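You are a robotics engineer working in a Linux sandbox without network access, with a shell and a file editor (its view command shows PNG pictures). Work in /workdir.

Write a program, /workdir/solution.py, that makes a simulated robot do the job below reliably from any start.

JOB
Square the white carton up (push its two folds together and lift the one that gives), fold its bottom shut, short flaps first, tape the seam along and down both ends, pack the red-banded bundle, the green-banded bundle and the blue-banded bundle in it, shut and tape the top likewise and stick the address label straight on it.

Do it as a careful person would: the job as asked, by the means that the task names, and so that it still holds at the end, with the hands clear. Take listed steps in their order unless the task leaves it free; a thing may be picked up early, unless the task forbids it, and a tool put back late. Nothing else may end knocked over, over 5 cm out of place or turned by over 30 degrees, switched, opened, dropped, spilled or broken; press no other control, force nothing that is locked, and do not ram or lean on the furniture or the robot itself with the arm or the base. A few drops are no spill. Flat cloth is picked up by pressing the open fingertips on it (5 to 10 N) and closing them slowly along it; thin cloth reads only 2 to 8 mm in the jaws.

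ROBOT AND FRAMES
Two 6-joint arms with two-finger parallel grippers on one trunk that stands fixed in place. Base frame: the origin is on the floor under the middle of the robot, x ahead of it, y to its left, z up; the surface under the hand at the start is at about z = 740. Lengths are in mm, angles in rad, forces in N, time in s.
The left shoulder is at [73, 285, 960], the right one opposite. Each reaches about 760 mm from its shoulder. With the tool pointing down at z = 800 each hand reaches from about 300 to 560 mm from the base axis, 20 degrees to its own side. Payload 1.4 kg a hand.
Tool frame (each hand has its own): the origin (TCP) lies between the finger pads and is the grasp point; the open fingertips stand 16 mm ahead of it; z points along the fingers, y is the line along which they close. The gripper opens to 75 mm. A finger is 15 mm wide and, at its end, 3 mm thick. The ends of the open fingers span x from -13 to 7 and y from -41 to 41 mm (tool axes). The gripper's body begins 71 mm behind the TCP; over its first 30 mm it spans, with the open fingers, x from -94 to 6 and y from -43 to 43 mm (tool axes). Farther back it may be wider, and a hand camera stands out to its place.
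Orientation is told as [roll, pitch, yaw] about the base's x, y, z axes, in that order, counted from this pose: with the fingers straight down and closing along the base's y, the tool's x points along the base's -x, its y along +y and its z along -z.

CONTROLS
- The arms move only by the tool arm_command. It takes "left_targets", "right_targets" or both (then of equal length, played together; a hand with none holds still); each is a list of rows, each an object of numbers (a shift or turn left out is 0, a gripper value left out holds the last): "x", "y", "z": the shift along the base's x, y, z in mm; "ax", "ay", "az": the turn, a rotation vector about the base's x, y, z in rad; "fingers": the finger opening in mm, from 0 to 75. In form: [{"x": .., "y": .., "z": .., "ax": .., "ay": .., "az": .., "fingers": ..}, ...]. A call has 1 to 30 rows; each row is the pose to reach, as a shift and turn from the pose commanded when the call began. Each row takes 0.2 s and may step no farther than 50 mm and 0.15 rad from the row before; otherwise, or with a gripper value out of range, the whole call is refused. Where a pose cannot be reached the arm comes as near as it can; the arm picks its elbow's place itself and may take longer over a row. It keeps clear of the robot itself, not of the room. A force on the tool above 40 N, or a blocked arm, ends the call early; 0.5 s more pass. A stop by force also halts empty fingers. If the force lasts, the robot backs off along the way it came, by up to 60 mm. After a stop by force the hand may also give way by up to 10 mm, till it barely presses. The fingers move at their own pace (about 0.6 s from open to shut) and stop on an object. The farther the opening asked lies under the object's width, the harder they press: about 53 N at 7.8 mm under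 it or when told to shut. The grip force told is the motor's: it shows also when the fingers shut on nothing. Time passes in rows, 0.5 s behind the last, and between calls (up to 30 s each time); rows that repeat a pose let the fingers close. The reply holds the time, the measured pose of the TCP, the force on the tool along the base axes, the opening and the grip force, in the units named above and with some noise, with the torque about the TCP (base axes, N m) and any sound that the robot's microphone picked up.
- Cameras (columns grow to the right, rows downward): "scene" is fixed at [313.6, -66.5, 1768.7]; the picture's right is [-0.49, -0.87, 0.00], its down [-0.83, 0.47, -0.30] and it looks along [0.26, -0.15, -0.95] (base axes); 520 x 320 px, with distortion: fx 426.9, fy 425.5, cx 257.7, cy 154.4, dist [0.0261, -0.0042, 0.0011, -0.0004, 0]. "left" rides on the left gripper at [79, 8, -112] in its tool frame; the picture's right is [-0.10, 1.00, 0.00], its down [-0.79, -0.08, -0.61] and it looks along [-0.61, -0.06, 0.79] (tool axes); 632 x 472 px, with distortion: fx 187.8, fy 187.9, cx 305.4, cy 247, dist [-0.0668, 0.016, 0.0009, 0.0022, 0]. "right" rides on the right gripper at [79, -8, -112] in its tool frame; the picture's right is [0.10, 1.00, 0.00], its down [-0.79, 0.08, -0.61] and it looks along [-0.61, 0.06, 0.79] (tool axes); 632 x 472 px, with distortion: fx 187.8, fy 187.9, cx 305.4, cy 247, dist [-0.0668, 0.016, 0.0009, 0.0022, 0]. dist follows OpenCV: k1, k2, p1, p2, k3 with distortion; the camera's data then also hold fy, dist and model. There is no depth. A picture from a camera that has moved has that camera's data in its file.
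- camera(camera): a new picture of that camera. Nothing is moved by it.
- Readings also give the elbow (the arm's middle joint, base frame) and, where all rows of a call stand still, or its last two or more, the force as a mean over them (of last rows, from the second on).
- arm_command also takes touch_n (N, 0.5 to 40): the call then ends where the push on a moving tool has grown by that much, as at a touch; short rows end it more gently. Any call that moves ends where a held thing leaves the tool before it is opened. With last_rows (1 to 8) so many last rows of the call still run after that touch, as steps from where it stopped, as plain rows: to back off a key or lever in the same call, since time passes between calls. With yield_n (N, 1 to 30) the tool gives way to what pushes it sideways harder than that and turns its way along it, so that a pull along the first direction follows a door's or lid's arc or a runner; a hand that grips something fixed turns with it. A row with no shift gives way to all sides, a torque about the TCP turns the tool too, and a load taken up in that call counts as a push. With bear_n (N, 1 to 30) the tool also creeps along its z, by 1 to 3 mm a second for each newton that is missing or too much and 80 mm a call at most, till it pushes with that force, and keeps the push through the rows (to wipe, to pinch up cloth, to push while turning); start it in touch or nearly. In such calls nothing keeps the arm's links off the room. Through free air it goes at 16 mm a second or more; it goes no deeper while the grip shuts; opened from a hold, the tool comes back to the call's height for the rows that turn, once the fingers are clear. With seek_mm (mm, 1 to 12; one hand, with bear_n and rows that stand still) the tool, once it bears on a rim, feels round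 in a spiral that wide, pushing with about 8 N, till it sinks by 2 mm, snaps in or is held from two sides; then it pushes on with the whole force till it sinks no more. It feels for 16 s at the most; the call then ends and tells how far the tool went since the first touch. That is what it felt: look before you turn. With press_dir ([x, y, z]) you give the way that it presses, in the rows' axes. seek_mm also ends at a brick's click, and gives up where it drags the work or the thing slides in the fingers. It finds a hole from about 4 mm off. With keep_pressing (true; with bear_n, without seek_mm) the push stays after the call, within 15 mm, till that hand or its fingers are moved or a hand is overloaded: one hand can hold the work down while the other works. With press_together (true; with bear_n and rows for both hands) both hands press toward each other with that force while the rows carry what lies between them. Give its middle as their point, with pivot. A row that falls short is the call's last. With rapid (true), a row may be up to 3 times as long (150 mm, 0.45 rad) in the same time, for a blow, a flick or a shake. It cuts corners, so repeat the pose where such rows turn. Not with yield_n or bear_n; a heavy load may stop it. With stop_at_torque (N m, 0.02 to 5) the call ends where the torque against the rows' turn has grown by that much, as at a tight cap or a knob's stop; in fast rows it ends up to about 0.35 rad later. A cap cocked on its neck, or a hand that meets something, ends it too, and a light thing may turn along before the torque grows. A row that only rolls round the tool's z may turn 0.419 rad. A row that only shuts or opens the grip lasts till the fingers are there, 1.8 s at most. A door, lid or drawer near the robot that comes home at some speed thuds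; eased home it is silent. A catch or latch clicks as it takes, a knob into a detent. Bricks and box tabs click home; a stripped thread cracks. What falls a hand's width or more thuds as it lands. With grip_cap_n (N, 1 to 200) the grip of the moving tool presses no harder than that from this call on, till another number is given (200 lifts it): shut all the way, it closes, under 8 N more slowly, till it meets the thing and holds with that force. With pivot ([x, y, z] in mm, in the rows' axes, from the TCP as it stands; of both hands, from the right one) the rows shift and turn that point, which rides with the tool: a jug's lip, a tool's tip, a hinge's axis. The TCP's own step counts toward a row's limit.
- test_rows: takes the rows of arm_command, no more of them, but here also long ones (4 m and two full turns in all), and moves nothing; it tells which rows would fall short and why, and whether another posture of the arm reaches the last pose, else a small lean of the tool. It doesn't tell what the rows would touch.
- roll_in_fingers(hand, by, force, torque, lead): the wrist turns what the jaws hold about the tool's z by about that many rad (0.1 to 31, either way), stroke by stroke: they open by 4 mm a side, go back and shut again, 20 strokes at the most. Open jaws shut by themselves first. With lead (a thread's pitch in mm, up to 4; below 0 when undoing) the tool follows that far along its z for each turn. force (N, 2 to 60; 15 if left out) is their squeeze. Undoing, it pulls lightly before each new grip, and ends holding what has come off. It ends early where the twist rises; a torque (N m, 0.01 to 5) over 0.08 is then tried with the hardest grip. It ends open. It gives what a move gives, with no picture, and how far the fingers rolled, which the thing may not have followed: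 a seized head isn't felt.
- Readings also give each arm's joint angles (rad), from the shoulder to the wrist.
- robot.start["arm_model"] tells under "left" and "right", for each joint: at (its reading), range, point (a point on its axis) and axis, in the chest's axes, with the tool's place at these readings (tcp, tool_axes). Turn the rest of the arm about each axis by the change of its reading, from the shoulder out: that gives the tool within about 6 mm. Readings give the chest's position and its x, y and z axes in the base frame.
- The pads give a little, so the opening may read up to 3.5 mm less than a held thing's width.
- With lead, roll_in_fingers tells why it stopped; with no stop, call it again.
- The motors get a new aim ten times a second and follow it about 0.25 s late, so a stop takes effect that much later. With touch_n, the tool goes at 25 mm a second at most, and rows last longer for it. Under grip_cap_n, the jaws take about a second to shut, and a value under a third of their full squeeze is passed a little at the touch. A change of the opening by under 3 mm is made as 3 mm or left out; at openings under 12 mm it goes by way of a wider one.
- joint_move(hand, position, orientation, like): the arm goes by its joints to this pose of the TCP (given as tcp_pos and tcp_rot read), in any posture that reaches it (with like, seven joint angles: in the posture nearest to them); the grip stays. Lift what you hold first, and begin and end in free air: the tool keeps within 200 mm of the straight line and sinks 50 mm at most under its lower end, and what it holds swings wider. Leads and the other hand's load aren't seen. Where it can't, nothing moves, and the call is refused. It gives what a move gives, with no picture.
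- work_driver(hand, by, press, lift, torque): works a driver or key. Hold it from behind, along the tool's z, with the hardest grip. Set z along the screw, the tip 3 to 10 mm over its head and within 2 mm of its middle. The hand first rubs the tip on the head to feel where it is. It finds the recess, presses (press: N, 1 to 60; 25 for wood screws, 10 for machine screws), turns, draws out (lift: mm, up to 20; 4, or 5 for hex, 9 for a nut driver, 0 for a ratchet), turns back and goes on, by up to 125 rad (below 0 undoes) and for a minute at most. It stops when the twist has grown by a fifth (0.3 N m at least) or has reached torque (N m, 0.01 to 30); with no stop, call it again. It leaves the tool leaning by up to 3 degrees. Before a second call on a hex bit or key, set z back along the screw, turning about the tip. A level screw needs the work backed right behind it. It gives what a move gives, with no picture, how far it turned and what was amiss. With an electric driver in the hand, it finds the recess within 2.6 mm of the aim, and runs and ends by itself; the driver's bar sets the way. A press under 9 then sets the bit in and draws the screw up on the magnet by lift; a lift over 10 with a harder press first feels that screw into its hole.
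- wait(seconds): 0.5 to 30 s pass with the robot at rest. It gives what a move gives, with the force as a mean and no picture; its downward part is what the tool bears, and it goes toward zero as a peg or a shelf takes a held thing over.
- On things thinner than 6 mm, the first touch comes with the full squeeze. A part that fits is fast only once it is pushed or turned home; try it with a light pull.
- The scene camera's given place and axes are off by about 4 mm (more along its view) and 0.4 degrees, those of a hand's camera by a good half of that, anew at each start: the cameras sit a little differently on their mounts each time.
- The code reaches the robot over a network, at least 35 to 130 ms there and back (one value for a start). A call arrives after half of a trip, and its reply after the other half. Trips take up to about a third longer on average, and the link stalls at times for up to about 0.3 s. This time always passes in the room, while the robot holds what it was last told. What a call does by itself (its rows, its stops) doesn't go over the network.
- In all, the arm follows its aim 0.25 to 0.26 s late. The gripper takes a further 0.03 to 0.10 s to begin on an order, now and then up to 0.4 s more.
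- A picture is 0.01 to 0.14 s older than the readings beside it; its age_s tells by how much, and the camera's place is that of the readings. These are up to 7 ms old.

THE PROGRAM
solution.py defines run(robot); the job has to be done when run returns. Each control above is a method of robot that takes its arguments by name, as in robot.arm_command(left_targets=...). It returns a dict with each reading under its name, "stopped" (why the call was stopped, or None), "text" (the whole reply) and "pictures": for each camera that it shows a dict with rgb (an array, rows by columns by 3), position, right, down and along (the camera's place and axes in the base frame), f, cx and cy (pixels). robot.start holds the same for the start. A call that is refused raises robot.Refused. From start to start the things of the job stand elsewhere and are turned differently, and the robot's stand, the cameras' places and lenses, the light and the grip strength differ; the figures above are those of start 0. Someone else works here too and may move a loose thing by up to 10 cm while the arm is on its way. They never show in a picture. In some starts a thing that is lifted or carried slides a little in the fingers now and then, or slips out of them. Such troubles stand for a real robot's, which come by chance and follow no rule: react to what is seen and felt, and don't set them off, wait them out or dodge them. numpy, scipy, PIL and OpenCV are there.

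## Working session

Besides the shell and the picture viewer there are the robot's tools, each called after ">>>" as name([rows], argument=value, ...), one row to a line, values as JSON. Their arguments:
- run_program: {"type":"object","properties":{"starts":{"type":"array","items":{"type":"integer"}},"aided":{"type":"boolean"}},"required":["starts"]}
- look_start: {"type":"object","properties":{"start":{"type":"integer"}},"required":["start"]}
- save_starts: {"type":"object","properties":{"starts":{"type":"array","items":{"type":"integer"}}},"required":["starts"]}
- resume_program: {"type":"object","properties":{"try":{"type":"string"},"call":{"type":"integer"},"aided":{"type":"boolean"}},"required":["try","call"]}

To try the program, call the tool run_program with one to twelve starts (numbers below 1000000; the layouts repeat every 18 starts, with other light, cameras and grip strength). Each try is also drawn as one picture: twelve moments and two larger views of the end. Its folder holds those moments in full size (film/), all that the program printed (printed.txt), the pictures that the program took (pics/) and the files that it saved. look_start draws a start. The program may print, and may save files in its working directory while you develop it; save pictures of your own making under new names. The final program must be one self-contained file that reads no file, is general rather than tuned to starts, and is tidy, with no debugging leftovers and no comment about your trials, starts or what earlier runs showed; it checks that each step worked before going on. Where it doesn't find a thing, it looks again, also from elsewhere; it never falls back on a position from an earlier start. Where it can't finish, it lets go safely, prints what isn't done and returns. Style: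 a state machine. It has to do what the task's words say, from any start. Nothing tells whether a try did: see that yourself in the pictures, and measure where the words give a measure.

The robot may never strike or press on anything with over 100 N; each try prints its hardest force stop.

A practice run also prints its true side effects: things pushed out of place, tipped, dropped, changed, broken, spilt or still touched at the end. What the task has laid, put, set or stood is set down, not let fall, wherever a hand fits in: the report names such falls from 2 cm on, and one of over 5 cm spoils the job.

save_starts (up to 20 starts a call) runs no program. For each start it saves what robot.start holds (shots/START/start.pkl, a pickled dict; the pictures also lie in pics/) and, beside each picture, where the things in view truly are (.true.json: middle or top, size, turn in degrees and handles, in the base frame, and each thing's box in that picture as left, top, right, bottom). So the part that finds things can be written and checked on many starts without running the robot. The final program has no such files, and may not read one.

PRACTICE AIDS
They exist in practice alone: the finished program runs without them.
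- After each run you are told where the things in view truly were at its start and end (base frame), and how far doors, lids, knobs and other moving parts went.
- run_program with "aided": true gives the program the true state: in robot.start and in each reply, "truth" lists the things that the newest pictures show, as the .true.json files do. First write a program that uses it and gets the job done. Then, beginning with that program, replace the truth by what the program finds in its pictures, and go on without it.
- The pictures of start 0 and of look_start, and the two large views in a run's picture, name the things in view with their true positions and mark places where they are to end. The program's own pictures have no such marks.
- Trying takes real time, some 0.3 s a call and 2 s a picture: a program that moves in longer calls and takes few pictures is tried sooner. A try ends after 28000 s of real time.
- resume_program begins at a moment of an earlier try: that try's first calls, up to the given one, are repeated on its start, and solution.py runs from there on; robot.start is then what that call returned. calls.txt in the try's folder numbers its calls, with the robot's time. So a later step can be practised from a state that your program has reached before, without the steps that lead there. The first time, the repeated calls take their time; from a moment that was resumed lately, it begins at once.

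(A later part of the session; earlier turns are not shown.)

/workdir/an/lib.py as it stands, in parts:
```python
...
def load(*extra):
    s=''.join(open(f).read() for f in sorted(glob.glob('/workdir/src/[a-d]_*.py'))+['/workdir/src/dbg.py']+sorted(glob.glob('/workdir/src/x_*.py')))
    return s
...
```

```bash
cd /workdir && for f in x_pack x_label e7 e60 e57; do echo "#### $f"; cat src/$f.py; done; cat mk.sh go.sh dry.py p3.sh an/lib.py mk.py
```

```text
#### x_pack
BUNDLE = np.array([98.0, 55.0, 34.0])
BUNDLE_BALLS = np.array([(x, y, z, 9) for x in (-40, -13, 13, 40) for y in (-18.5, 18.5) for z in (9, 25)], float)
COLOURS = ('red', 'green', 'blue')
def bundle_grips():
    """Tool poses in a bundle's frame, with the jaws across it."""
    turns = about(Y, np.arange(-45, 46, 7.5) * DEG) @ READ_UPRIGHT
    turns = np.concatenate([turns, about(Z, math.pi) @ turns])
    return stack([Pose([s, 0, 23], R) for R in turns for s in (0, -20, 20)])
GRIPS = bundle_grips()
def true_bundle(c):
    t = TRUTH[f'{c}-banded bundle']; return flat_pose(*t['centre'][:2], t['yaw'] * DEG, t['centre'][2] - 17)
def pick_scores(b, arm, name, B, ignore=(), GRIPS=GRIPS):
    P = B @ GRIPS; ignore = ('arm', name) + ignore
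    r = np.minimum(b.rate(arm, P, opening=68, touching=True, ignore=ignore), b.rate(arm, P + 45 * Z, opening=68, touching=True, ignore=ignore))
    return r - np.abs(GRIPS.p[:, 0]) / 200
PACK_GRIP = Pose([12, 0, 23], about(Y, 20 * DEG) @ READ_UPRIGHT)
PACK_GRIPS = stack([PACK_GRIP, Pose(R=about(Z, math.pi)) @ PACK_GRIP])
def packing_path(K, place):
    """Tool poses that take a bundle down into the carton: to its far end, its near end, or on top of those two."""
    t = K.pose.R[:, 0] * np.sign(K.pose.R[1, 0]); F = Pose(K.pose.p - 44.5 * Z, axes(Z, x=t)); end = (1, -1, 1)[place]
    stages = [(30, 186, 16), (32, 150, 11), (40, 100, 7)] + [[(50, 45, 6), (54, 3, 6)], [(50, 50, 6), (50, 3, 6)], [(34, 65, 6), (30, 37, 6)]][place]
    return stack([F @ Pose([end * s, -10, h], about(X, -roll * DEG)) @ PACK_GRIPS[int(end > 0)] for s, h, roll in stages])
FOOT = np.array([(x, y, 17) for x in (-49, -16, 16, 49) for y in (-27.5, 27.5)] + [(-49, 0, 17), (49, 0, 17)])
def put_bundle(b, c, B): b.things['bundle ' + c] = block(B, (-49, -27.5, 0), (49, 27.5, 34))
def floor_room(b, T, points, ignore):
    least = T.local(points)[..., :2].min(-1) + 10
    for n, t in b.things.items():
        if not n.startswith(ignore): least = np.minimum(least, t.distance(points))
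    return least.min(-1)
def grasp(b, arm, c, B, g):
    P = B @ g; b.travel(arm, P + 45 * Z, 70); b.settle(arm); snap(b, arm, 'pre' + c); b.move(arm, P, speed=60); b.settle(arm, 2); o = b.grip(arm, 0); b.things.pop('bundle ' + c)
    arm.load = np.c_[g.local(BUNDLE_BALLS[:, :3]), BUNDLE_BALLS[:, 3]]; b.shift(arm, 45 * Z, speed=80); print('grasp', c, o, arm.opening, TRUTH[c + '-banded bundle']['centre'], np.round((arm.true_pose() @ g.inverse()).at(17 * Z)))
def release(b, arm, opening):
    b.follow({arm: [Step(arm.aim.pose + -2 * Z, -1.5 * Z)]}, 30); b.grip(arm, opening); arm.load = np.zeros((0, 4))
def spots_on(b, T, ignore):
    P = stack([flat_pose(x, y, a * DEG) for x in range(250, 701, 25) for y in range(-450, 251, 25) for a in range(-90, 90, 30)])
    room = floor_room(b, T, P.at(FOOT), ignore); return P[room > 15], room[room > 15]
def packable(b, P):
    return np.minimum(*[np.clip(b.right.reach(P[:, None] @ PACK_GRIPS + h * Z)[1] / 0.25, -3, 1) for h in (0, 60)]).max(1)
def slide_grips(spots, height, opening):
    """Tool poses with both fingertips on a level top, or with the shut tips, lying on their side, for the reach."""
    turns = (about(Z, np.arange(0, 360, 15) * DEG)[:, None] @ np.concatenate([about(Y, np.array([0, -15, -30, -42]) * DEG) @ READ_UPRIGHT, about(Y, -62 * DEG) @ about(Z, np.array([-80, 80]) * DEG) @ READ_UPRIGHT])).reshape(-1, 3, 3)
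    G = stack([Pose([x, y, height] - R @ [6 * -np.sign(R[2, 0]) * (abs(R[2, 0]) > 0.1), 0, 16], R) for x, y in spots for R in turns])
    return G, np.where(np.abs(G.R[:, 2, 1]) < 0.1, opening, 0)
SLIDES = slide_grips([(0, 0), (-25, 0), (25, 0)], 34, 30)
def slide(b, arm, path, g, opening, force):
    b.travel(arm, path[0] @ g + 25 * Z, opening); b.settle(arm); b.move(arm, path[0] @ g, push=-3 * Z, speed=40)
    pull = 0.3 * force * unit(path[-1].p - path[0].p + 1e-6)
    b.follow({arm: [Step(P @ g, -force * Z + pull * (0 < k)) for k, P in enumerate(path)] + [Step(path[-1] @ g), Step(path[-1] @ g + 40 * Z)]}, 60)
def move_bundle(b, T, c, B, P, value, check):
    """Brings a bundle to the free place of most worth that passes the check, carrying or sliding it."""
    name = 'bundle ' + c; P, value = P[value > 0], value[value > 0]; opts = []; kw = dict(touching=True, ignore=('arm', name))
    P, value = Pose(np.vstack([P.p, P.p]), np.vstack([P.R, P.R @ about(Z, math.pi)])), np.r_[value, value]
    near = (norm(P.p - B.p) < 200) & (np.abs(P.p[:, 2] - B.p[2]) < 10) & (P.R[:, :, 0] @ B.R[:, 0] > 0.2)
    for i in np.flatnonzero(near): near[i] = (floor_room(b, T, stack([B.toward(P[i], u) for u in np.linspace(0.15, 1, 8)]).at(FOOT), (name,)) > np.linspace(-6, 6, 8)).all()
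    for arm in b.arms:
        for carry, G, r0, allowed in ((True, GRIPS, pick_scores(b, arm, name, B), value > 0), (False, SLIDES[0], b.rate(arm, B @ SLIDES[0], opening=30, **kw) - 0.4 * (SLIDES[1] == 0), near)):
            ok, among = np.flatnonzero(r0 > 0.1), np.flatnonzero(allowed)
            if not len(ok) or not len(among): continue
            r = np.minimum(np.minimum(arm.reach(P[among][:, None] @ G[ok])[1] / 0.2, 1), r0[ok])
            opts += [(value[i] + 0.5 * row.max() - 0.2 * (not carry), arm, carry, i, ok[np.argsort(-row)[:min(4, (row > 0.1).sum())]]) for i, row in zip(among, r) if row.max() > 0.1]
    if DRY: print(c, len(value), near.sum(), len(opts), value.max(initial=0))
    for score, arm, carry, i, ks in sorted(opts, key=lambda o: -o[0])[:400]:
        G = (GRIPS if carry else SLIDES[0])[ks]; r = np.min([b.rate(arm, P[i] @ G + h * Z, opening=68 if carry else 30, **kw) for h in (0, 45)], 0)
        if r.max() > 0.3 and check(P[i]): break
    else: return None
    g = G[r.argmax()]; print('move', c, arm.name, carry, round(score, 2), P.p[i], round(yaw_of(P[i]) / DEG)); rest(b, b.other(arm))
    if carry: grasp(b, arm, c, B, g); b.travel(arm, P[i] @ g + 30 * Z); b.settle(arm); b.move(arm, P[i] @ g, speed=50); release(b, arm, 70); b.move(arm, P[i] @ g + 45 * Z)
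    else: slide(b, arm, [B.toward(P[i], u) for u in np.linspace(0, 1, 5)], g, SLIDES[1][ks[r.argmax()]], 6); print(TRUTH[c + '-banded bundle'])
    put_bundle(b, c, P[i]); return P[i]
def rest(b, arm):
    P = arm.tool([0.25 if arm is b.left else -0.55, -0.25, 1.45, 1.35, math.pi / 2, 0])
    if arm.aim.pose.gap(P)[0] > 5: b.travel(arm, P)
def shelve(b, T, K, todo):
    S = stack([flat_pose(x, y, a * DEG, SHELF_TOP) for x in (60, 85) for y in (-105, -10, 85) for a in (-15, 0, 15)])
    for _ in range(8):
        if not todo: return
        for k in todo:
            if not DRY or k not in MEMO: MEMO[k] = true_bundle(k)
            put_bundle(b, k, MEMO[k])
        room = np.min([np.full(len(S.p), 60.0)] + [t.distance(S.at(FOOT)).min(-1) for n, t in b.things.items() if n.startswith('bundle')], 0)
        value = np.where(room > 15, packable(b, S), -1)
        for k in todo:
            moved = move_bundle(b, T, k, MEMO[k], S, value, lambda P: pick_scores(b, b.right, 'bundle ' + k, P, (), PACK_GRIPS).max() > 0.4)
            if moved: MEMO[k] = moved; todo.remove(k); break
        else:
            for k in todo:
                P, room = spots_on(b, T, ('bundle ' + k,)); near = norm(P.p - MEMO[k].p) < 200; P, room = P[near], room[near]
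                value = np.max([np.clip(a.reach(P[:, None] @ GRIPS)[1] / 0.2, 0, 1).sum(1) for a in b.arms], 0) / 20 + np.minimum(room, 40) / 100 - 0.4
                moved = move_bundle(b, T, k, MEMO[k], P, np.minimum(value, 1), lambda P: max(pick_scores(b, a, 'bundle ' + k, P).max() for a in b.arms) > 0.5)
                if moved: MEMO[k] = moved; break
            else: raise Failed('stuck')
def pack(b, T, K, c, place):
    R = b.right; name = 'bundle ' + c; B = MEMO[c] if DRY else true_bundle(c); r = pick_scores(b, R, name, B, (), PACK_GRIPS); path = packing_path(K, place)
    print('pack', c, r, b.rate(R, path, opening=60, ignore=('arm', 'carton')), hand_room(K, path, 70)); rest(b, b.left); grasp(b, R, c, B, PACK_GRIPS[r.argmax()])
    b.travel(R, path[0] + 6 * Z, margin=10); b.settle(R); snap(b, R, 'over' + c); K = show_box(b); K.pose = level(K.pose); path = packing_path(K, place)
    for n in range(1, 5): b.move(R, path[n], speed=60); show_box(b, n); brief(b, R)
    release(b, R, 70); snap(b, R, 'in' + c); b.follow({R: [Step(path[n]) for n in (3, 2, 1, 0)]}, 80); snap(b, R, 'out' + c); K = show_box(b); t = TRUTH[c + '-banded bundle']; print(K.pose.local(t['centre']), t['yaw'], t['tilt']); K.pose = level(K.pose); return K
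#### x_label
def true_label():
    t = TRUTH['address label']; return Pose(t['centre'], about(Z, t['yaw'] * DEG))
def label_truth(b, tag=''):
    for t in b.reply.get('truth') or []:
        if 'label' in t['name']: print(BASE + b.calls, tag, {k: v for k, v in t.items() if k not in ('box',)})
def label_grip(heading, pitch, up, spot=(24, -43)):
    """heading: 0 along the label from its free end, 90 from its side; up: the side of the tool's y that is on top"""
    d = about(Z, heading * DEG) @ Y * math.cos(pitch * DEG) - Z * math.sin(pitch * DEG); R = axes(d, y=up * Z)
    return Pose(np.array([*spot, 0]) - R @ [-3, 0, 8], R)
#### e7


def look_poses(b, arm, C, n):
    G = Rotation.random(20000, random_state=2).as_matrix(); G = G[G[:, 2, 2] < -0.2]
    p = C.p + b.random.uniform([-200, -200, 90], [200, 300, 300], (len(G), 3))
    q, room = arm.reach(Pose(p, G))
    d = unit(((C.p - p)[:, None] @ G)[:, 0] - [79, 0, -112])
    ok = (room > 0.1) & (d @ unit([-0.05, 0, 1]) > 0.92) & (norm(C.p - p) < 330)
    q = q[ok]; q = q[b.clearance(arm, q) > 45]
    chosen = [q[0]]
    while len(chosen) < n:
        chosen.append(q[np.min([norm((q - c) * [1.5, 1.5, 1.5, 1, 1, 0.6]) for c in chosen], 0).argmax()])
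    out = [arm.q]
    while chosen:
        out.append(chosen.pop(int(np.argmin([np.abs(c - out[-1]).max() for c in chosen]))))
    print(len(q), 'candidates')
    return [arm.tool(c) for c in out[1:]]
def park(b, arm):
    b.travel(arm, arm.tool([-0.5 if arm is b.left else 0.5, -0.1, 1.5, 1.2, 1.57, 0]))
def run(robot):
    b = Body(robot); C = true_flat(); true_things(b); S = []
    c = np.array(TRUTH['carton leaflet']['centre']); print(TRUTH.keys())
    for arm in (b.right, b.left):
        park(b, b.other(arm))
        for k, P in enumerate(look_poses(b, arm, C, 10)):
            b.travel(arm, P); s = snap(b, arm, f'{arm.name}{k}'); true_things(b)
            m = sight_line(s, flat_outline(), C)
            print(k, None if m is None else len(m[0]), end='; ')
            if m: S.append((s, m))
    C2, res = calibrate(S, C)
    np.set_printoptions(precision=2)
    print(res, C2.p - C.p, (yaw_of(C2) - yaw_of(C)) / DEG)
    for a in b.arms: print(a.name, a.errors.round(2).tolist())
    print(C2.p, yaw_of(C2), b.calls)
#### e60
def run(robot):
    b = Body(robot); T = start1(b); L, R = b.left, b.right; A = true_label()
    b.things['address label'] = block(A, (-60, -17, -75), (60, 85, 3))
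    P = best(b, R, [A @ label_grip(h, 22, up) for h in range(50, 110, 5) for up in (1, -1)], opening=24); print(A.local(P.p), P.R.T @ A.R)
    b.travel(R, P @ Pose(-110 * Z) + 50 * Z, 30); b.settle(R); snap(b, R, 'a0'); label_truth(b)
    b.move(R, P @ Pose(-50 * Z), speed=60); b.settle(R); snap(b, R, 'a1'); brief(b, R, A)
    b.move(R, P, speed=40); b.settle(R); snap(b, R, 'a2'); brief(b, R, A); print(b.grip(R, 0)); snap(b, R, 'a3'); label_truth(b); b.things.pop('address label')
    for k in range(1, 6):
        b.move(R, P + A.R @ [0, -25 * k, 4 * k], speed=40); brief(b, R, A); snap(b, R, f'b{k}'); label_truth(b)
    snap(b, L, 'l0'); snap(b, 'scene', 's0')
    print(' ' * 2500)
#### e57
def run(robot):
    b = Body(robot); restore(b); L, R = b.left, b.right; T = flat_pose(627, 207, math.atan2(-0.702, -0.712))
    for n in list(b.things):
        if 'banded' in n: del b.things[n]
    K = show_box(b); K.pose = level(K.pose); rest(b, L); rest(b, R); snap(b, 'scene', 's0')
    shelve(b, T, K, list(COLOURS))
    for place, c in enumerate(COLOURS): K = pack(b, T, K, c, place)
    rest(b, R); snap(b, 'scene', 's1'); show_box(b); print(' ' * 2500)
#!/bin/bash
python3 /workdir/mk.py "$@"
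#!/bin/bash
# go.sh eN.py RUN CALL : build and dry-run
cd /workdir; ./mk.sh $1 $2 $3 && timeout 550 python3 dry.py $2 $3 2>&1 | cut -c1-180 | grep -v '^ *$' | tail -${4:-12}
"""dry.py RUN CALL | shots/N : runs solution.py on an ideal kinematic robot, to catch slips in the code"""
import sys,glob,pickle,os,runpy,numpy as np
from scipy.spatial.transform import Rotation as Rot
def log(d):
    out=[]; f=open(d+'/log.pkl','rb')
    while True:
        try: out.append(pickle.load(f))
        except EOFError: return out
U=np.diag([-1.,1,-1])
class Mock:
    class Refused(Exception): pass
    def __init__(s,start):
        s.start=start; s.r=dict(start); s.r['stopped']=None; s.r['text']=''; s.pics=pickle.load(open('/workdir/shots/1/start.pkl','rb'))
        s.P={h:(np.array(start[h+'_tcp_pos'],float),Rot.from_euler('xyz',start[h+'_tcp_rot']).as_matrix()@U) for h in('left','right')}
    def arm_command(s,left_targets=None,right_targets=None,**kw):
        for h,T in(('left',left_targets),('right',right_targets)):
            if not T: continue
            assert len(T)<=30; p0,R0=s.P[h]; pl,Rl=p0,R0
            for t in T:
                p=p0+[t.get(k,0) for k in 'xyz']; R=Rot.from_rotvec([t.get(k,0) for k in('ax','ay','az')]).as_matrix()@R0
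                assert np.linalg.norm(p-pl)<=50 and Rot.from_matrix(R@Rl.T).magnitude()<=.15,('step',np.linalg.norm(p-pl),Rot.from_matrix(R@Rl.T).magnitude()); pl,Rl=p,R
                if 'fingers' in t: s.r[h+'_opening']=t['fingers']
            s.P[h]=(p,R); s.r[h+'_tcp_pos']=list(p); s.r[h+'_tcp_rot']=list(Rot.from_matrix(R@U).as_euler('xyz'))
        return dict(s.r)
    def wait(s,seconds): return dict(s.r)
    def test_rows(s,**k): return dict(text='')
    def camera(s,camera):
        pic=dict(s.pics['pictures'][camera])
        if camera!='scene':
            p0=np.array(s.pics[camera+'_tcp_pos']); R0=Rot.from_euler('xyz',s.pics[camera+'_tcp_rot']).as_matrix()@U; p,R=s.P[camera]
            pic['position']=p+R@R0.T@(pic['position']-p0)
            for k in('right','down','along'): pic[k]=R@R0.T@pic[k]
        return {**s.r,'pictures':{camera:pic}}
if __name__=='__main__':
    a=sys.argv[1]
    if a.startswith('shots'):
        import json
        st=pickle.load(open(a+'/start.pkl','rb')); st['truth']=[t for f in glob.glob(a+'/pics/*.true.json') for t in json.load(open(f))['things']]
    else:
        d=sorted(glob.glob(f'/workdir/runs/{a}*'))[-1]; L=log(d); import re; m=re.findall(r'^BASE = (\d+)',open(d+'/solution.py').read(),re.M); n=int(sys.argv[2])-(int(m[-1]) if m else 0); st={}; T={}
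        for l in L[:n+1]:
            st.update(l); T={k:v for k,v in T.items() if 'white carton' not in k or not l.get('truth')}; T.update({t['name']:t for t in l.get('truth') or []})
        st={k:v for k,v in st.items() if 'out of reach' not in k and k not in ('sound',)}; st['truth']=list(T.values())
    os.environ['DRY']='1'; os.makedirs('/tmp/dry',exist_ok=True); os.chdir('/tmp/dry'); os.system('rm -f /tmp/dry/*')
    runpy.run_path('/workdir/solution.py')['run'](Mock(st))
#!/bin/bash
/workdir/p2.sh ${1:-150} | tr '\n' '~' | sed 's/~ \([lr] \|extra\)/ \1/g; s///g; s/F\[[^]]*\]//g' | tr '~' '\n' | grep -v '^ *$'
import glob,pickle,json,os,sys
os.environ['DRY']='1'
def load(*extra):
    s=''.join(open(f).read() for f in sorted(glob.glob('/workdir/src/[a-d]_*.py'))+['/workdir/src/dbg.py']+sorted(glob.glob('/workdir/src/x_*.py')))
    return s
def truth(n):
    return {t['name']:t for f in glob.glob(f'/workdir/shots/{n}/pics/*.true.json') for t in json.load(open(f))['things']}
class Rb:
    def __init__(s,n=1): s.start=pickle.load(open(f'/workdir/shots/{n}/start.pkl','rb'))
os.makedirs('/tmp/dry',exist_ok=True); os.chdir('/tmp/dry')
"""mk.py eN.py [RUN CALL]: builds solution.py, with the state of an earlier run at a call"""
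import sys,glob,pickle,zlib,base64,py_compile,os
os.chdir('/workdir/src'); a=sys.argv[1:]
s=''.join(open(f).read() for f in sorted(glob.glob('[a-d]_*.py'))+['dbg.py']+sorted(glob.glob('x_*.py'))+[a[0]])
if len(a)>1:
    d=sorted(glob.glob(f'/workdir/runs/{a[1]}*'))[-1]; n=int(a[2]); best=None; s+=f'\nBASE = {n}\n'
    if os.path.exists(d+'/state.pkl'):
        f=open(d+'/state.pkl','rb')
        while True:
            try: k,v=pickle.load(f)
            except EOFError: break
            if k<=n and not (a[1]<'021' and best and best[0]==k==n and len(a)>3): best=(k,v)
        print('state of call',best[0]); s+=f'STATE = {base64.b64encode(zlib.compress(best[1]))!r}\n'
open('../solution.py','w').write(s); py_compile.compile('../solution.py',doraise=True)
```

```bash
cd /workdir && ls runs | tr '\n' ' '; echo; for r in runs/*; do n=$(ls $r/*.pkl 2>/dev/null | grep -v 'log.pkl\|state.pkl' | wc -l); [ $n -gt 0 ] && echo -n "$(basename $r):$n "; done; echo; cat show.py film.py crop.py; ls shots/1 shots/1/pics
```

```text
002_start1 003_start9 004_start14 005_start7 006_start7 007_start1 008_start17 009_start1 010_start1 011_start1 011_start11 011_start25 011_start7 012_start1 013_start1 014_start1 015_start1 016_start1 017_start1 018_start1 019_start1 020_start1 021_start1 022_start1 023_start1 024_start1 025_start1 026_start1 027_start1 028_start1 029_start1 030_start1 031_start1 032_start1 033_start1 034_start1 035_start1 036_start1 037_start1 038_start1 039_start1 040_start1 041_start1 042_start1 043_start1 044_start1 045_start1 046_start1 047_start1 048_start1 049_start1 050_start1 051_start1 052_start1 053_start1 054_start1 055_start1 056_start1 057_start1 058_start1 059_start1 060_start1 061_start1 062_start1 063_start1 064_start1 065_start1 066_start1 067_start1 068_start1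 069_start1 070_start1 071_start1 072_start1 073_start1 074_start1 075_start1 076_start1 077_start1 
003_start9:14 004_start14:12 005_start7:18 007_start1:16 009_start1:6 010_start1:2 011_start1:23 011_start11:23 011_start25:23 011_start7:23 012_start1:20 013_start1:5 015_start1:10 017_start1:14 018_start1:14 019_start1:4 020_start1:3 021_start1:9 022_start1:7 023_start1:7 024_start1:7 027_start1:4 028_start1:4 029_start1:4 030_start1:3 031_start1:2 032_start1:4 033_start1:2 034_start1:1 036_start1:1 037_start1:1 039_start1:1 046_start1:10 047_start1:8 048_start1:4 052_start1:1 053_start1:2 054_start1:3 055_start1:2 056_start1:4 057_start1:4 058_start1:4 059_start1:4 060_start1:6 061_start1:9 062_start1:9 065_start1:1 066_start1:6 067_start1:2 068_start1:1 069_start1:2 071_start1:10 072_start1:2 073_start1:6 074_start1:8 075_start1:1 076_start1:1 077_start1:10 
import sys,glob,os; sys.path.insert(0,'/workdir/dev')
from vw import *
# usage: show.py run|- names... [-c x0,y0,x1,y1] [-s scale] [-n cols]
a=sys.argv[1:]; opt={'-c':None,'-s':'1','-n':'2','-o':'a'}
for k in opt:
    if k in a: i=a.index(k); opt[k]=a[i+1]; del a[i:i+2]
d=sorted(glob.glob('/workdir/runs/*'))[-1] if a[0]=='-' else sorted(glob.glob(f'/workdir/runs/{a[0]}*'))[-1]
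ims=[]
for n in a[1:]:
  fs=sorted(glob.glob(f'{d}/{n}.png')) or sorted(glob.glob(f'{d}/pics/{n}*.png'))
  for f in fs:
    im=cv2.imread(f)[...,::-1]
    hand=im.shape[:2]==(472,632)
    if opt['-c']: x0,y0,x1,y1=map(int,opt['-c'].split(',')); im=im[y0:y1,x0:x1]
    if hand: im=im[::-1,::-1]
    s=float(opt['-s']); im=cv2.resize(im,None,fx=s,fy=s,interpolation=cv2.INTER_CUBIC if s>1 else cv2.INTER_AREA).copy()
    cv2.putText(im,os.path.basename(f)[:-4],(3,14),0,0.5,(255,255,0),1)
    ims.append(im)
save(f'/workdir/v/{opt["-o"]}.png',tile(ims,int(opt['-n'])))
import cv2,glob,numpy as np,sys
a=sys.argv[1:]; d=sorted(glob.glob('/workdir/runs/'+(a[0] if a and a[0]!='-' else '')+'*'))[-1]; f=sorted(glob.glob(d+'/film/*.png'))
idx=[int(i) for i in a[1:]] or range(0,12,2); n=3 if len(idx)>4 else 2; w=400 if n==3 else 560
ims=[cv2.resize(cv2.imread(f[i]),(w,w*3//4),interpolation=cv2.INTER_AREA) for i in idx]
for im,i in zip(ims,idx): cv2.putText(im,f[i].split('/')[-1][:-4],(3,14),0,0.5,(0,255,255),1)
while len(ims)%n: ims.append(ims[0]*0)
cv2.imwrite('/workdir/v/a.png',np.vstack([np.hstack(ims[i:i+n]) for i in range(0,len(ims),n)]))
import cv2,glob,sys,numpy as np
ims=[]
for a in sys.argv[1:]:
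    r,n,x,y,w=a.split(','); x,y,w=int(x),int(y),int(w); d=sorted(glob.glob(f'/workdir/runs/{"" if r=="-" else r}*'))[-1]
    im=cv2.imread(f'{d}/{n}.png'); im=im[::-1,::-1] if im.shape[0]>400 else im; im=cv2.copyMakeBorder(im,200,200,200,200,0)[200+y-w*3//8:200+y+w*3//8,200+x-w//2:200+x+w//2]; im=(255*(im/255.)**0.7).astype(np.uint8); ims.append(cv2.resize(im,(480,360),interpolation=cv2.INTER_CUBIC))
while len(ims)%2: ims.append(ims[0]*0)
cv2.imwrite('/workdir/v/a.png',np.vstack([np.hstack(ims[i:i+2]) for i in range(0,len(ims),2)]))
shots/1:
pics
start.pkl

shots/1/pics:
000_left.json
000_left.png
000_left.true.json
000_right.json
000_right.png
000_right.true.json
000_scene.json
000_scene.png
000_scene.true.json
```

```bash
cd /workdir && python3 -c "
import cv2,numpy as np
rows=[]
for r in range(3):
    rows.append(np.hstack([cv2.imread(f'shots/{r*3+c}/pics/000_scene.png') for c in range(3)]))
cv2.imwrite('v/a.png',np.vstack(rows))"
```

```text
(no output)
```

View /workdir/v/a.png

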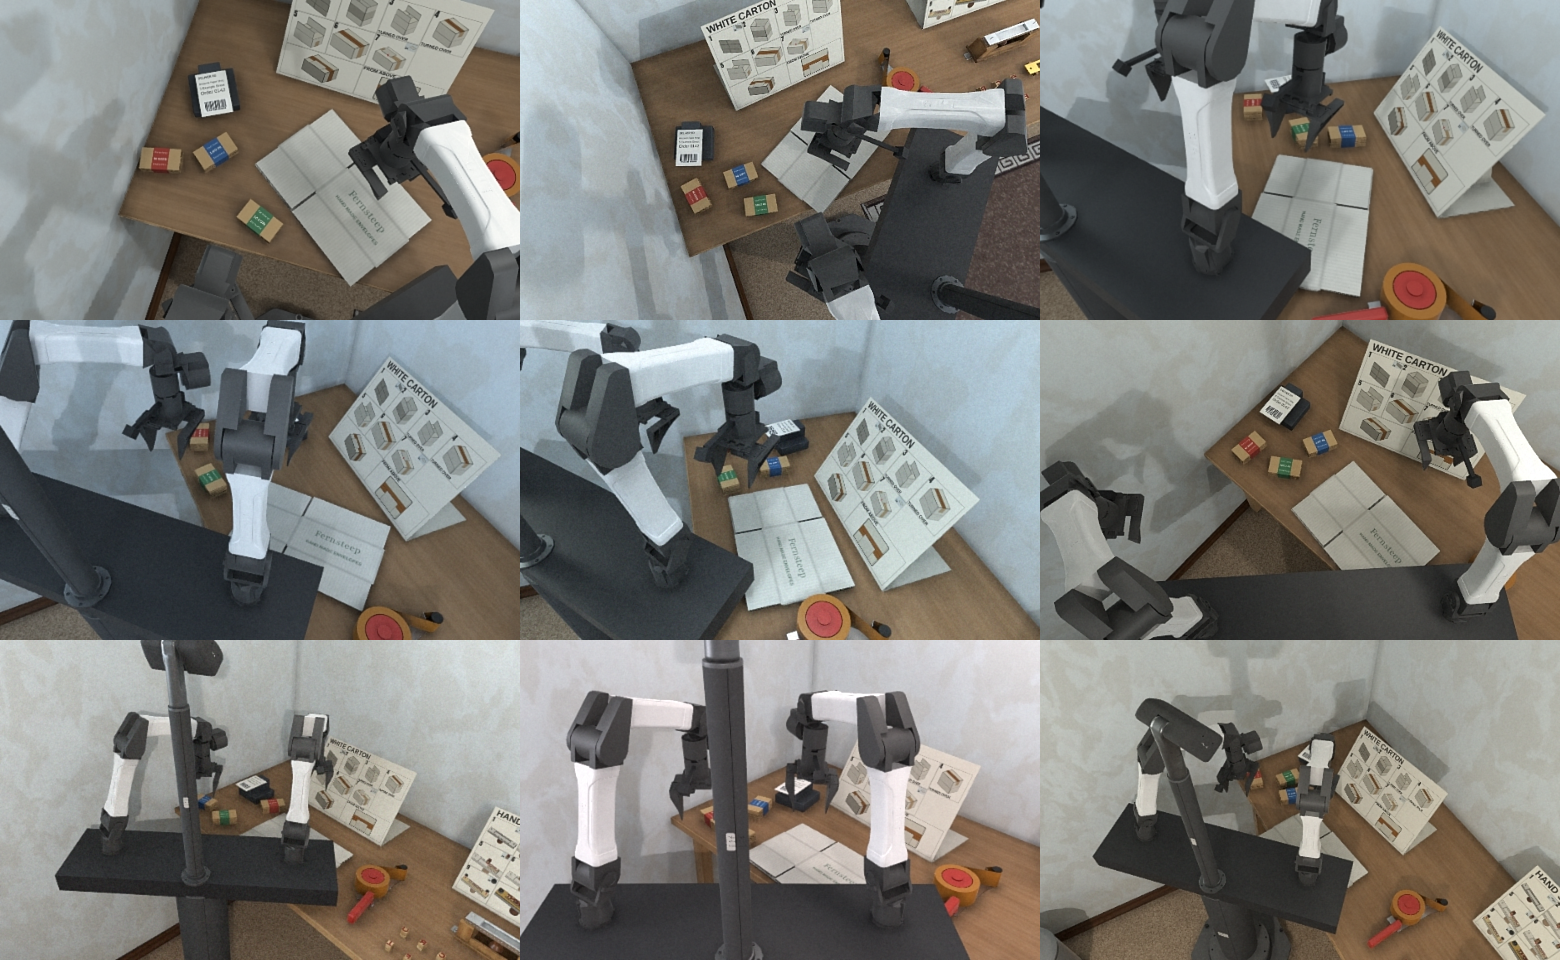

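```bash
cd /workdir && ls runs/002_start1/pics runs/003_start9 | head -60; ls v | head -50; cat runs/077_start1/printed.txt | cut -c1-250 | head -30
```

```text
runs/002_start1/pics:
000_left.json
000_left.png
000_right.json
000_right.png
000_scene.json
000_scene.png

runs/003_start9:
calls.txt
film
film.png
gun0.pkl
gun0.png
gun2.pkl
gun2.png
gun3.pkl
gun3.png
gun4.pkl
gun4.png
gun5.pkl
gun5.png
gun6.pkl
gun6.png
lab1.pkl
lab1.png
lab3.pkl
lab3.png
leaf0.pkl
leaf0.png
leaf1.pkl
leaf1.png
leaf2.pkl
leaf2.png
leaf3.pkl
leaf3.png
leaf4.pkl
leaf4.png
leaf5.pkl
leaf5.png
pics
printed.txt
solution.py
a.png
b.png
c__start1.png
c__start7.png
c_start11.png
c_start25.png
m0.png
m1.png
scenes0.png
scenes1.png
best right 0 of 24 rate 1.00
[ 27.75 -50.07   3.  ] [[-0.64 -0.77 -0.  ]
 [-0.29  0.24  0.93]
 [-0.71  0.6  -0.37]]
3  {'name': 'address label', 'centre': [763.0, -82.0, 815.0], 'size': [76.0, 114.0, 0.0], 'yaw': -155.0, 'tilt': 0, 'foot_top_z': [814.0, 816.0]}
3  {'name': 'label feeder', 'centre': [774.0, -106.0, 777.0], 'size': [120.0, 118.0, 75.0], 'yaw': -155.0, 'tilt': 0, 'foot_top_z': [740.0, 815.0]}
   r [ 53. -70.  13.] off[ 1. -0. -3.] F[-1. -0.  0.]
   r [ 15. -41.  -4.] off[-1. -1. -1.] F[-3.  1. -1.]
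6.5
15  {'name': 'address label', 'centre': [763.0, -82.0, 818.0], 'size': [76.0, 114.0, 0.0], 'yaw': -155.0, 'tilt': 0, 'foot_top_z': [815.0, 821.0]}
15  {'name': 'label feeder', 'centre': [774.0, -106.0, 777.0], 'size': [120.0, 118.0, 75.0], 'yaw': -155.0, 'tilt': 0, 'foot_top_z': [740.0, 815.0]}
   r [ 17. -46.  -7.] off[ 1. 20. -8.] F[ 3. -4.  3.]
17  {'name': 'address label', 'centre': [762.0, -82.0, 818.0], 'size': [76.0, 114.0, 0.0], 'yaw': -155.0, 'tilt': 0, 'foot_top_z': [815.0, 821.0]}
17  {'name': 'label feeder', 'centre': [773.0, -106.0, 777.0], 'size': [120.0, 118.0, 75.0], 'yaw': -155.0, 'tilt': 0, 'foot_top_z': [740.0, 815.0]}
   r [ 21. -49.  -7.] off[  4.  42. -12.] F[-2. -6.  2.]
19  {'name': 'address label', 'centre': [758.0, -81.0, 818.0], 'size': [76.0, 114.0, 0.0], 'yaw': -155.0, 'tilt': 0, 'foot_top_z': [815.0, 821.0]}
19  {'name': 'label feeder', 'centre': [769.0, -104.0, 777.0], 'size': [120.0, 118.0, 75.0], 'yaw': -155.0, 'tilt': 0, 'foot_top_z': [740.0, 815.0]}
   r [ 25. -57.  -6.] off[  8.  59. -15.] F[12. -8.  5.]
21  {'name': 'address label', 'centre': [751.0, -76.0, 818.0], 'size': [76.0, 114.0, 0.0], 'yaw': -156.0, 'tilt': 0, 'foot_top_z': [815.0, 821.0]}
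21  {'name': 'label feeder', 'centre': [761.0, -100.0, 777.0], 'size': [120.0, 118.0, 75.0], 'yaw': -156.0, 'tilt': 0, 'foot_top_z': [740.0, 815.0]}
   r [ 28. -66.  -7.] off[ 12.  74. -20.] F[ -7. -11.   1.]
23  {'name': 'address label', 'centre': [743.0, -69.0, 818.0], 'size': [76.0, 114.0, 0.0], 'yaw': -158.0, 'tilt': 0, 'foot_top_z': [815.0, 820.0]}
23  {'name': 'label feeder', 'centre': [753.0, -93.0, 777.0], 'size': [120.0, 118.0, 75.0], 'yaw': -158.0, 'tilt': 0, 'foot_top_z': [740.0, 815.0]}
   r [ 31. -78.  -7.] off[ 14.  88. -24.] F[  0. -10.   3.]
25  {'name': 'address label', 'centre': [735.0, -60.0, 818.0], 'size': [76.0, 114.0, 0.0], 'yaw': -160.0, 'tilt': 0, 'foot_top_z': [815.0, 820.0]}
25  {'name': 'label feeder', 'centre': [744.0, -85.0, 777.0], 'size': [120.0, 118.0, 75.0], 'yaw': -160.0, 'tilt': 0, 'foot_top_z': [740.0, 815.0]}
                                                                                                                                                                                                                                                          
```

```bash
cd /workdir && python3 show.py 077 a0 a1 a2 a3 b1 b3 -n 3 -s 0.8
```

```text
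(no output)
```

View /workdir/v/a.png

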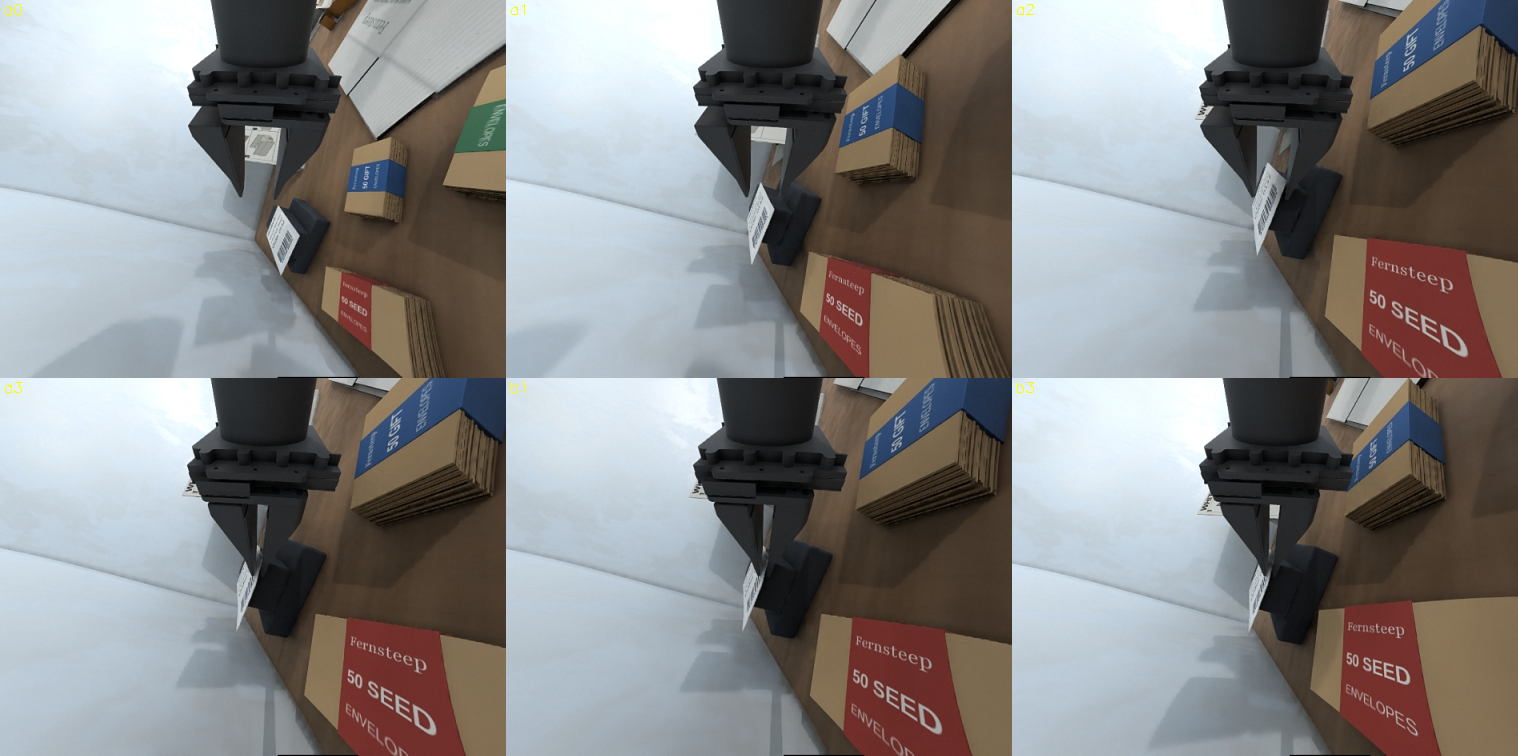

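```bash
cd /workdir && python3 show.py 003 leaf1 leaf3 leaf5 lab1 -n 2 -s 1.2
```

```text
(no output)
```

View /workdir/v/a.png

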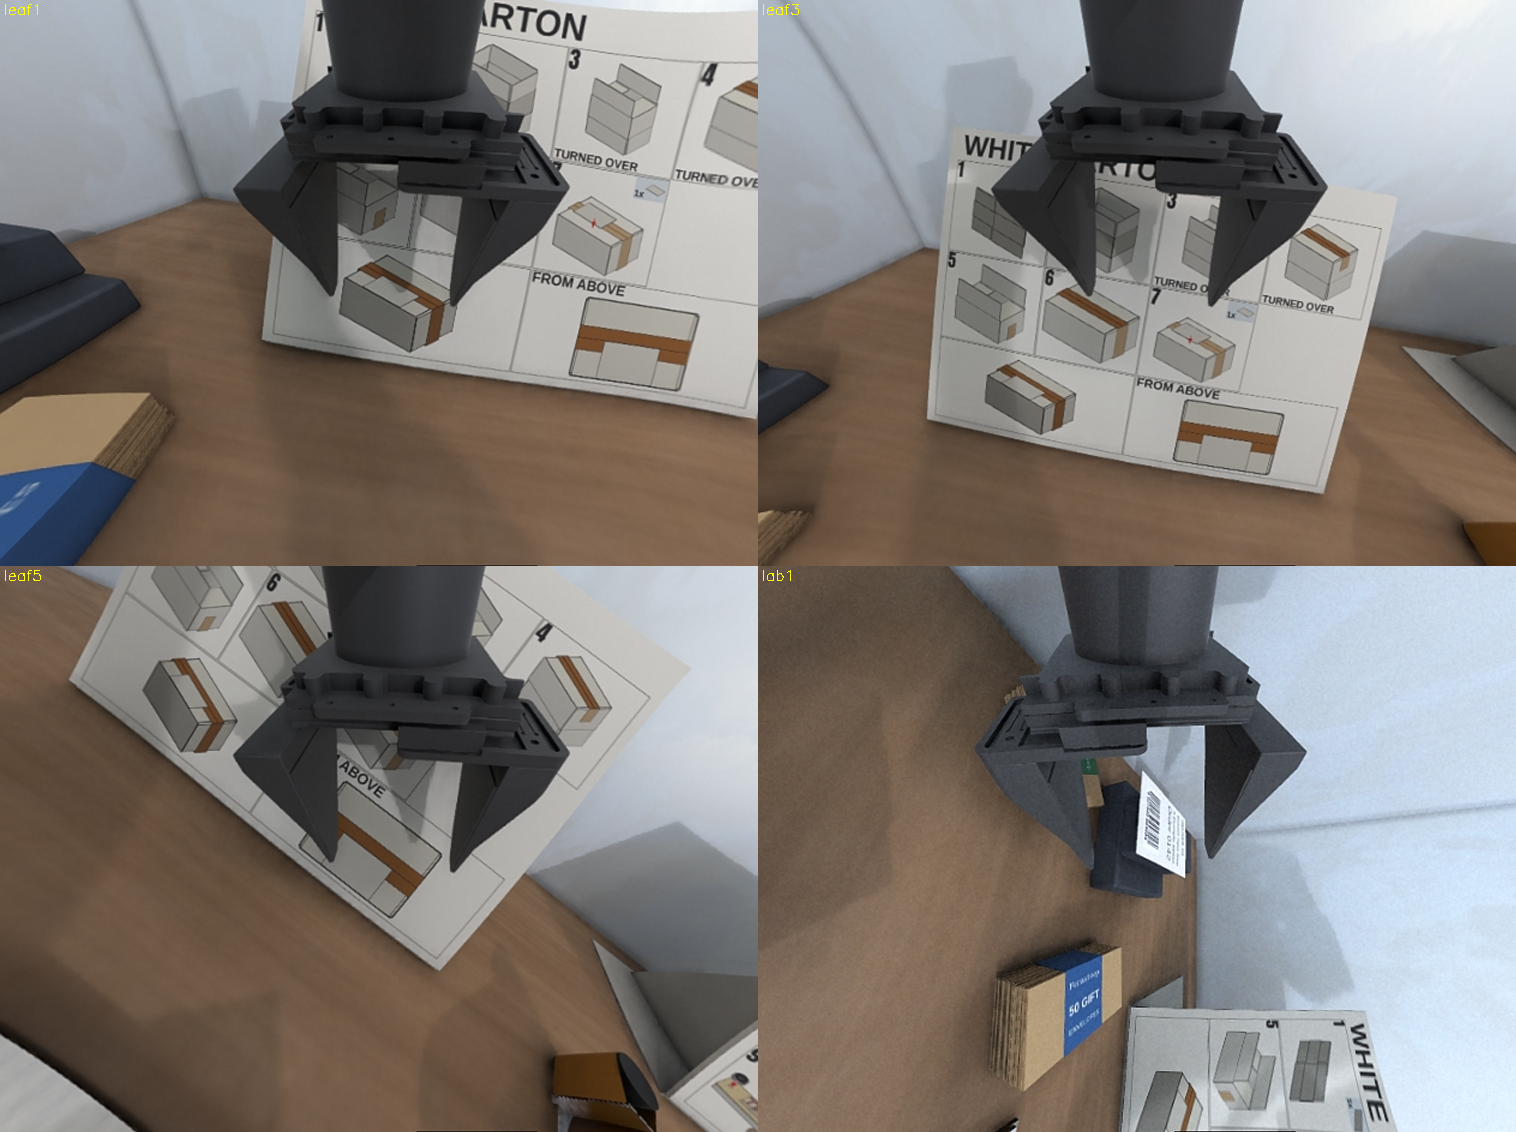

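```bash
cd /workdir && for r in 027 028 029 030 031 032 033 034 036 037 039 046 047 048 052 053 054 055 056 057 058 059 060 061 062 065 066 067 068 069 071 072 073 074 075 076; do echo -n "$r: "; ls runs/${r}*/*.pkl | grep -v 'log.pkl\|state.pkl' | xargs -n1 basename | sed 's/.pkl//' | tr '\n' ' '; echo -n " | "; done; python3 - <<'E'
import glob,pickle,cv2,numpy as np
fs=[f for f in sorted(glob.glob('runs/0[3-7]*/*.pkl')) if 'log.pkl' not in f and 'state.pkl' not in f and '077' not in f]
fs=fs[::5][:24]; ims=[]
for f in fs:
    d=pickle.load(open(f,'rb')); im=cv2.resize(d['rgb'][::-1,::-1,::-1],(316,236),interpolation=cv2.INTER_AREA).copy(); cv2.putText(im,f[5:8]+'/'+f.split('/')[-1][:-4],(3,14),0,0.5,(0,255,255),1); ims.append(im)
while len(ims)%5: ims.append(ims[0]*0)
cv2.imwrite('v/a.png',np.vstack([np.hstack(ims[i:i+5]) for i in range(0,len(ims),5)]))
E
```

```text
027: l0 l1 r0 r1  | 028: l0 l1 r0 r1  | 029: l0 l1 r0 r1  | 030: l1 r1 r2  | 031: l1 l2  | 032: l0 l1 r0 r1  | 033: l1 l2  | 034: l1  | 036: l1  | 037: l1  | 039: l1  | 046: g0 g1 g2 g3 g4 l0 l2 l3 l4 l5  | 047: l0 l1 l2 l3 l4 l5 l6 l7  | 048: l4 l5 l6 l7  | 052: l0  | 053: l0 l1  | 054: l0 l1 r1  | 055: l3 l7  | 056: g0 g1 g2 g3  | 057: l115 l45 l70 l95  | 058: l10 l11 l5 l9  | 059: l5 l8 r5 r8  | 060: l10 l12 l4 l7 l8 l9  | 061: l02 l03 l04 l05 l06 l07 l08 l09 l10  | 062: l01 l02 l03 l04 l05 l06 l07 l08 l09  | 065: l0  | 066: l4 r0 r1 r2 r3 r4  | 067: l0 l1  | 068: probe  | 069: l0 l1  | 071: a15 a22 a28 a34 a40 a5 a50 b0 b1 b2  | 072: l0 r0  | 073: inred outred overred preblue pregreen prered  | 074: inblue ingreen outblue outgreen overblue overgreen preblue pregreen  | 075: pregreen  | 076: r0  | 
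```

View /workdir/v/a.png

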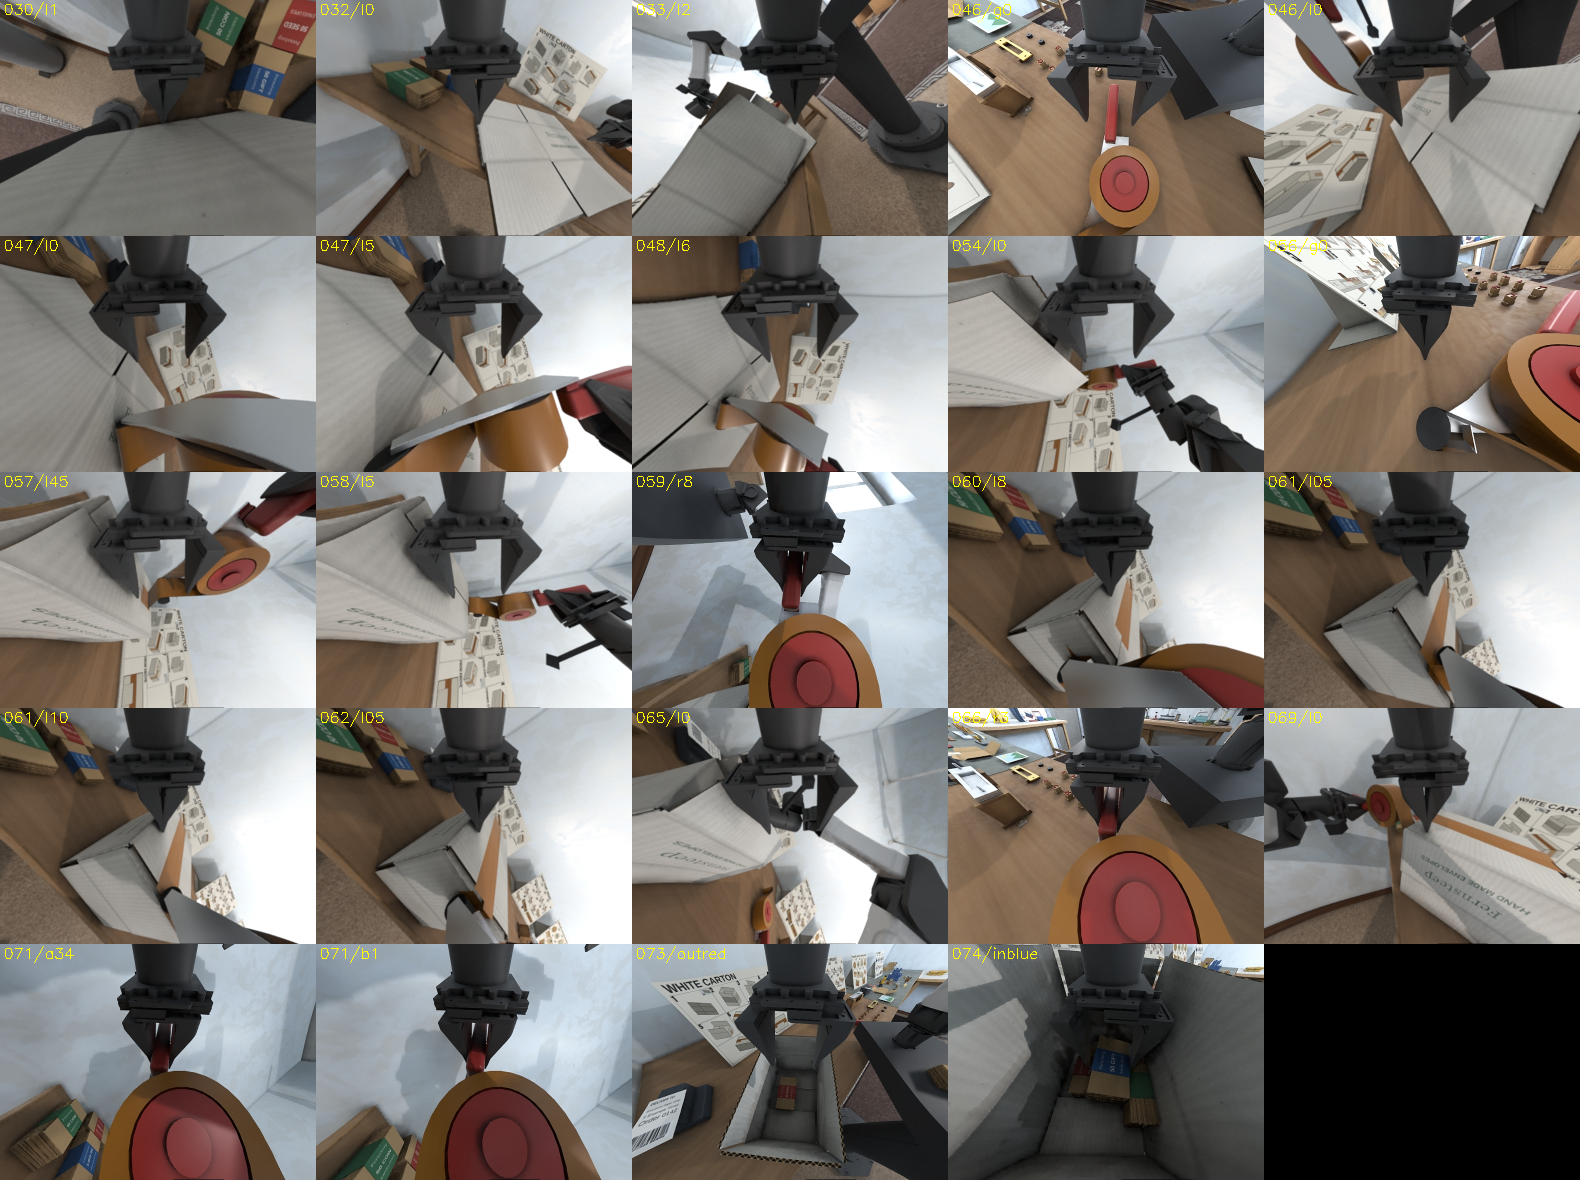

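```bash
cd /workdir && ls an dev; df -h . /tmp | tail -2; free -g | head -2; ls runs/077_start1/pics | head -12; head -c 700 runs/077_start1/pics/$(ls runs/077_start1/pics | grep json | tail -1); echo; head -5 runs/077_start1/calls.txt | cut -c1-200; grep -l "EDGE\|corner" an/*.py | head; python3 -c "
import pickle
s=pickle.load(open('shots/3/start.pkl','rb')); print({k:(v if k!='rgb' else v.shape) for k,v in s['pictures']['left'].items()})"
```

```text
an:
blk.py
bund.py
cal1.pkl
cal1.py
cal2.py
cal3.py
fr.py
fr2.py
g1.py
g2.py
g3.py
ga.py
lay.py
lg.py
lib.py
maps.py
maps2.py
mast.py
near.py
p1.py
p2.py
p3.py
p4.py
pk.py
probe.py
probe2.py
probe3.py
t1.py
t2.py
t3.py
t4.py
t5.py
t6.py
thr.py
tri.py
work.py
work2.py

dev:
bot.py
e1.py
e2.py
e3.py
e4.py
e5.py
e6.py
lib.py
maps.py
vw.py
/dev/vda        252G  3.0G   79G   4% /
/dev/vda        252G  3.0G   79G   4% /
               total        used        free      shared  buff/cache   available
Mem:               3           0           3           0           0           3
000_left.json
000_left.png
000_right.json
000_right.png
000_scene.json
000_scene.png
004_right.json
004_right.png
009_right.json
009_right.png
015_right.json
015_right.png
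{"position": [411.9, 53.4, 1746.9], "right": [-0.9121, -0.4099, 0.0], "down": [-0.3973, 0.884, -0.2464], "along": [0.101, -0.2247, -0.9692], "f": 317.9, "cx": 257.7, "cy": 154.4, "fy": 316.9, "dist": [0.0261, -0.0042, 0.0011, -0.0004, 0], "model": "radial", "age_s": 0.043}
1 4.2 s arm_command
2 5.0 s arm_command
3 5.1 s camera
4 7.3 s arm_command
5 8.2 s arm_command
{'position': array([ 192.7,   -6.9, 1067.9]), 'right': array([ 0.1016,  0.9947, -0.0106]), 'down': array([ 0.7872, -0.0739,  0.6123]), 'along': array([ 0.6083, -0.0705, -0.7905]), 'f': 187.8, 'cx': 305.4, 'cy': 247.0, 'fy': 187.9, 'dist': array([-0.0668,  0.016 ,  0.0009,  0.0022,  0.    ]), 'model': 'radial', 'age_s': 0.044, 'rgb': (472, 632, 3)}
```

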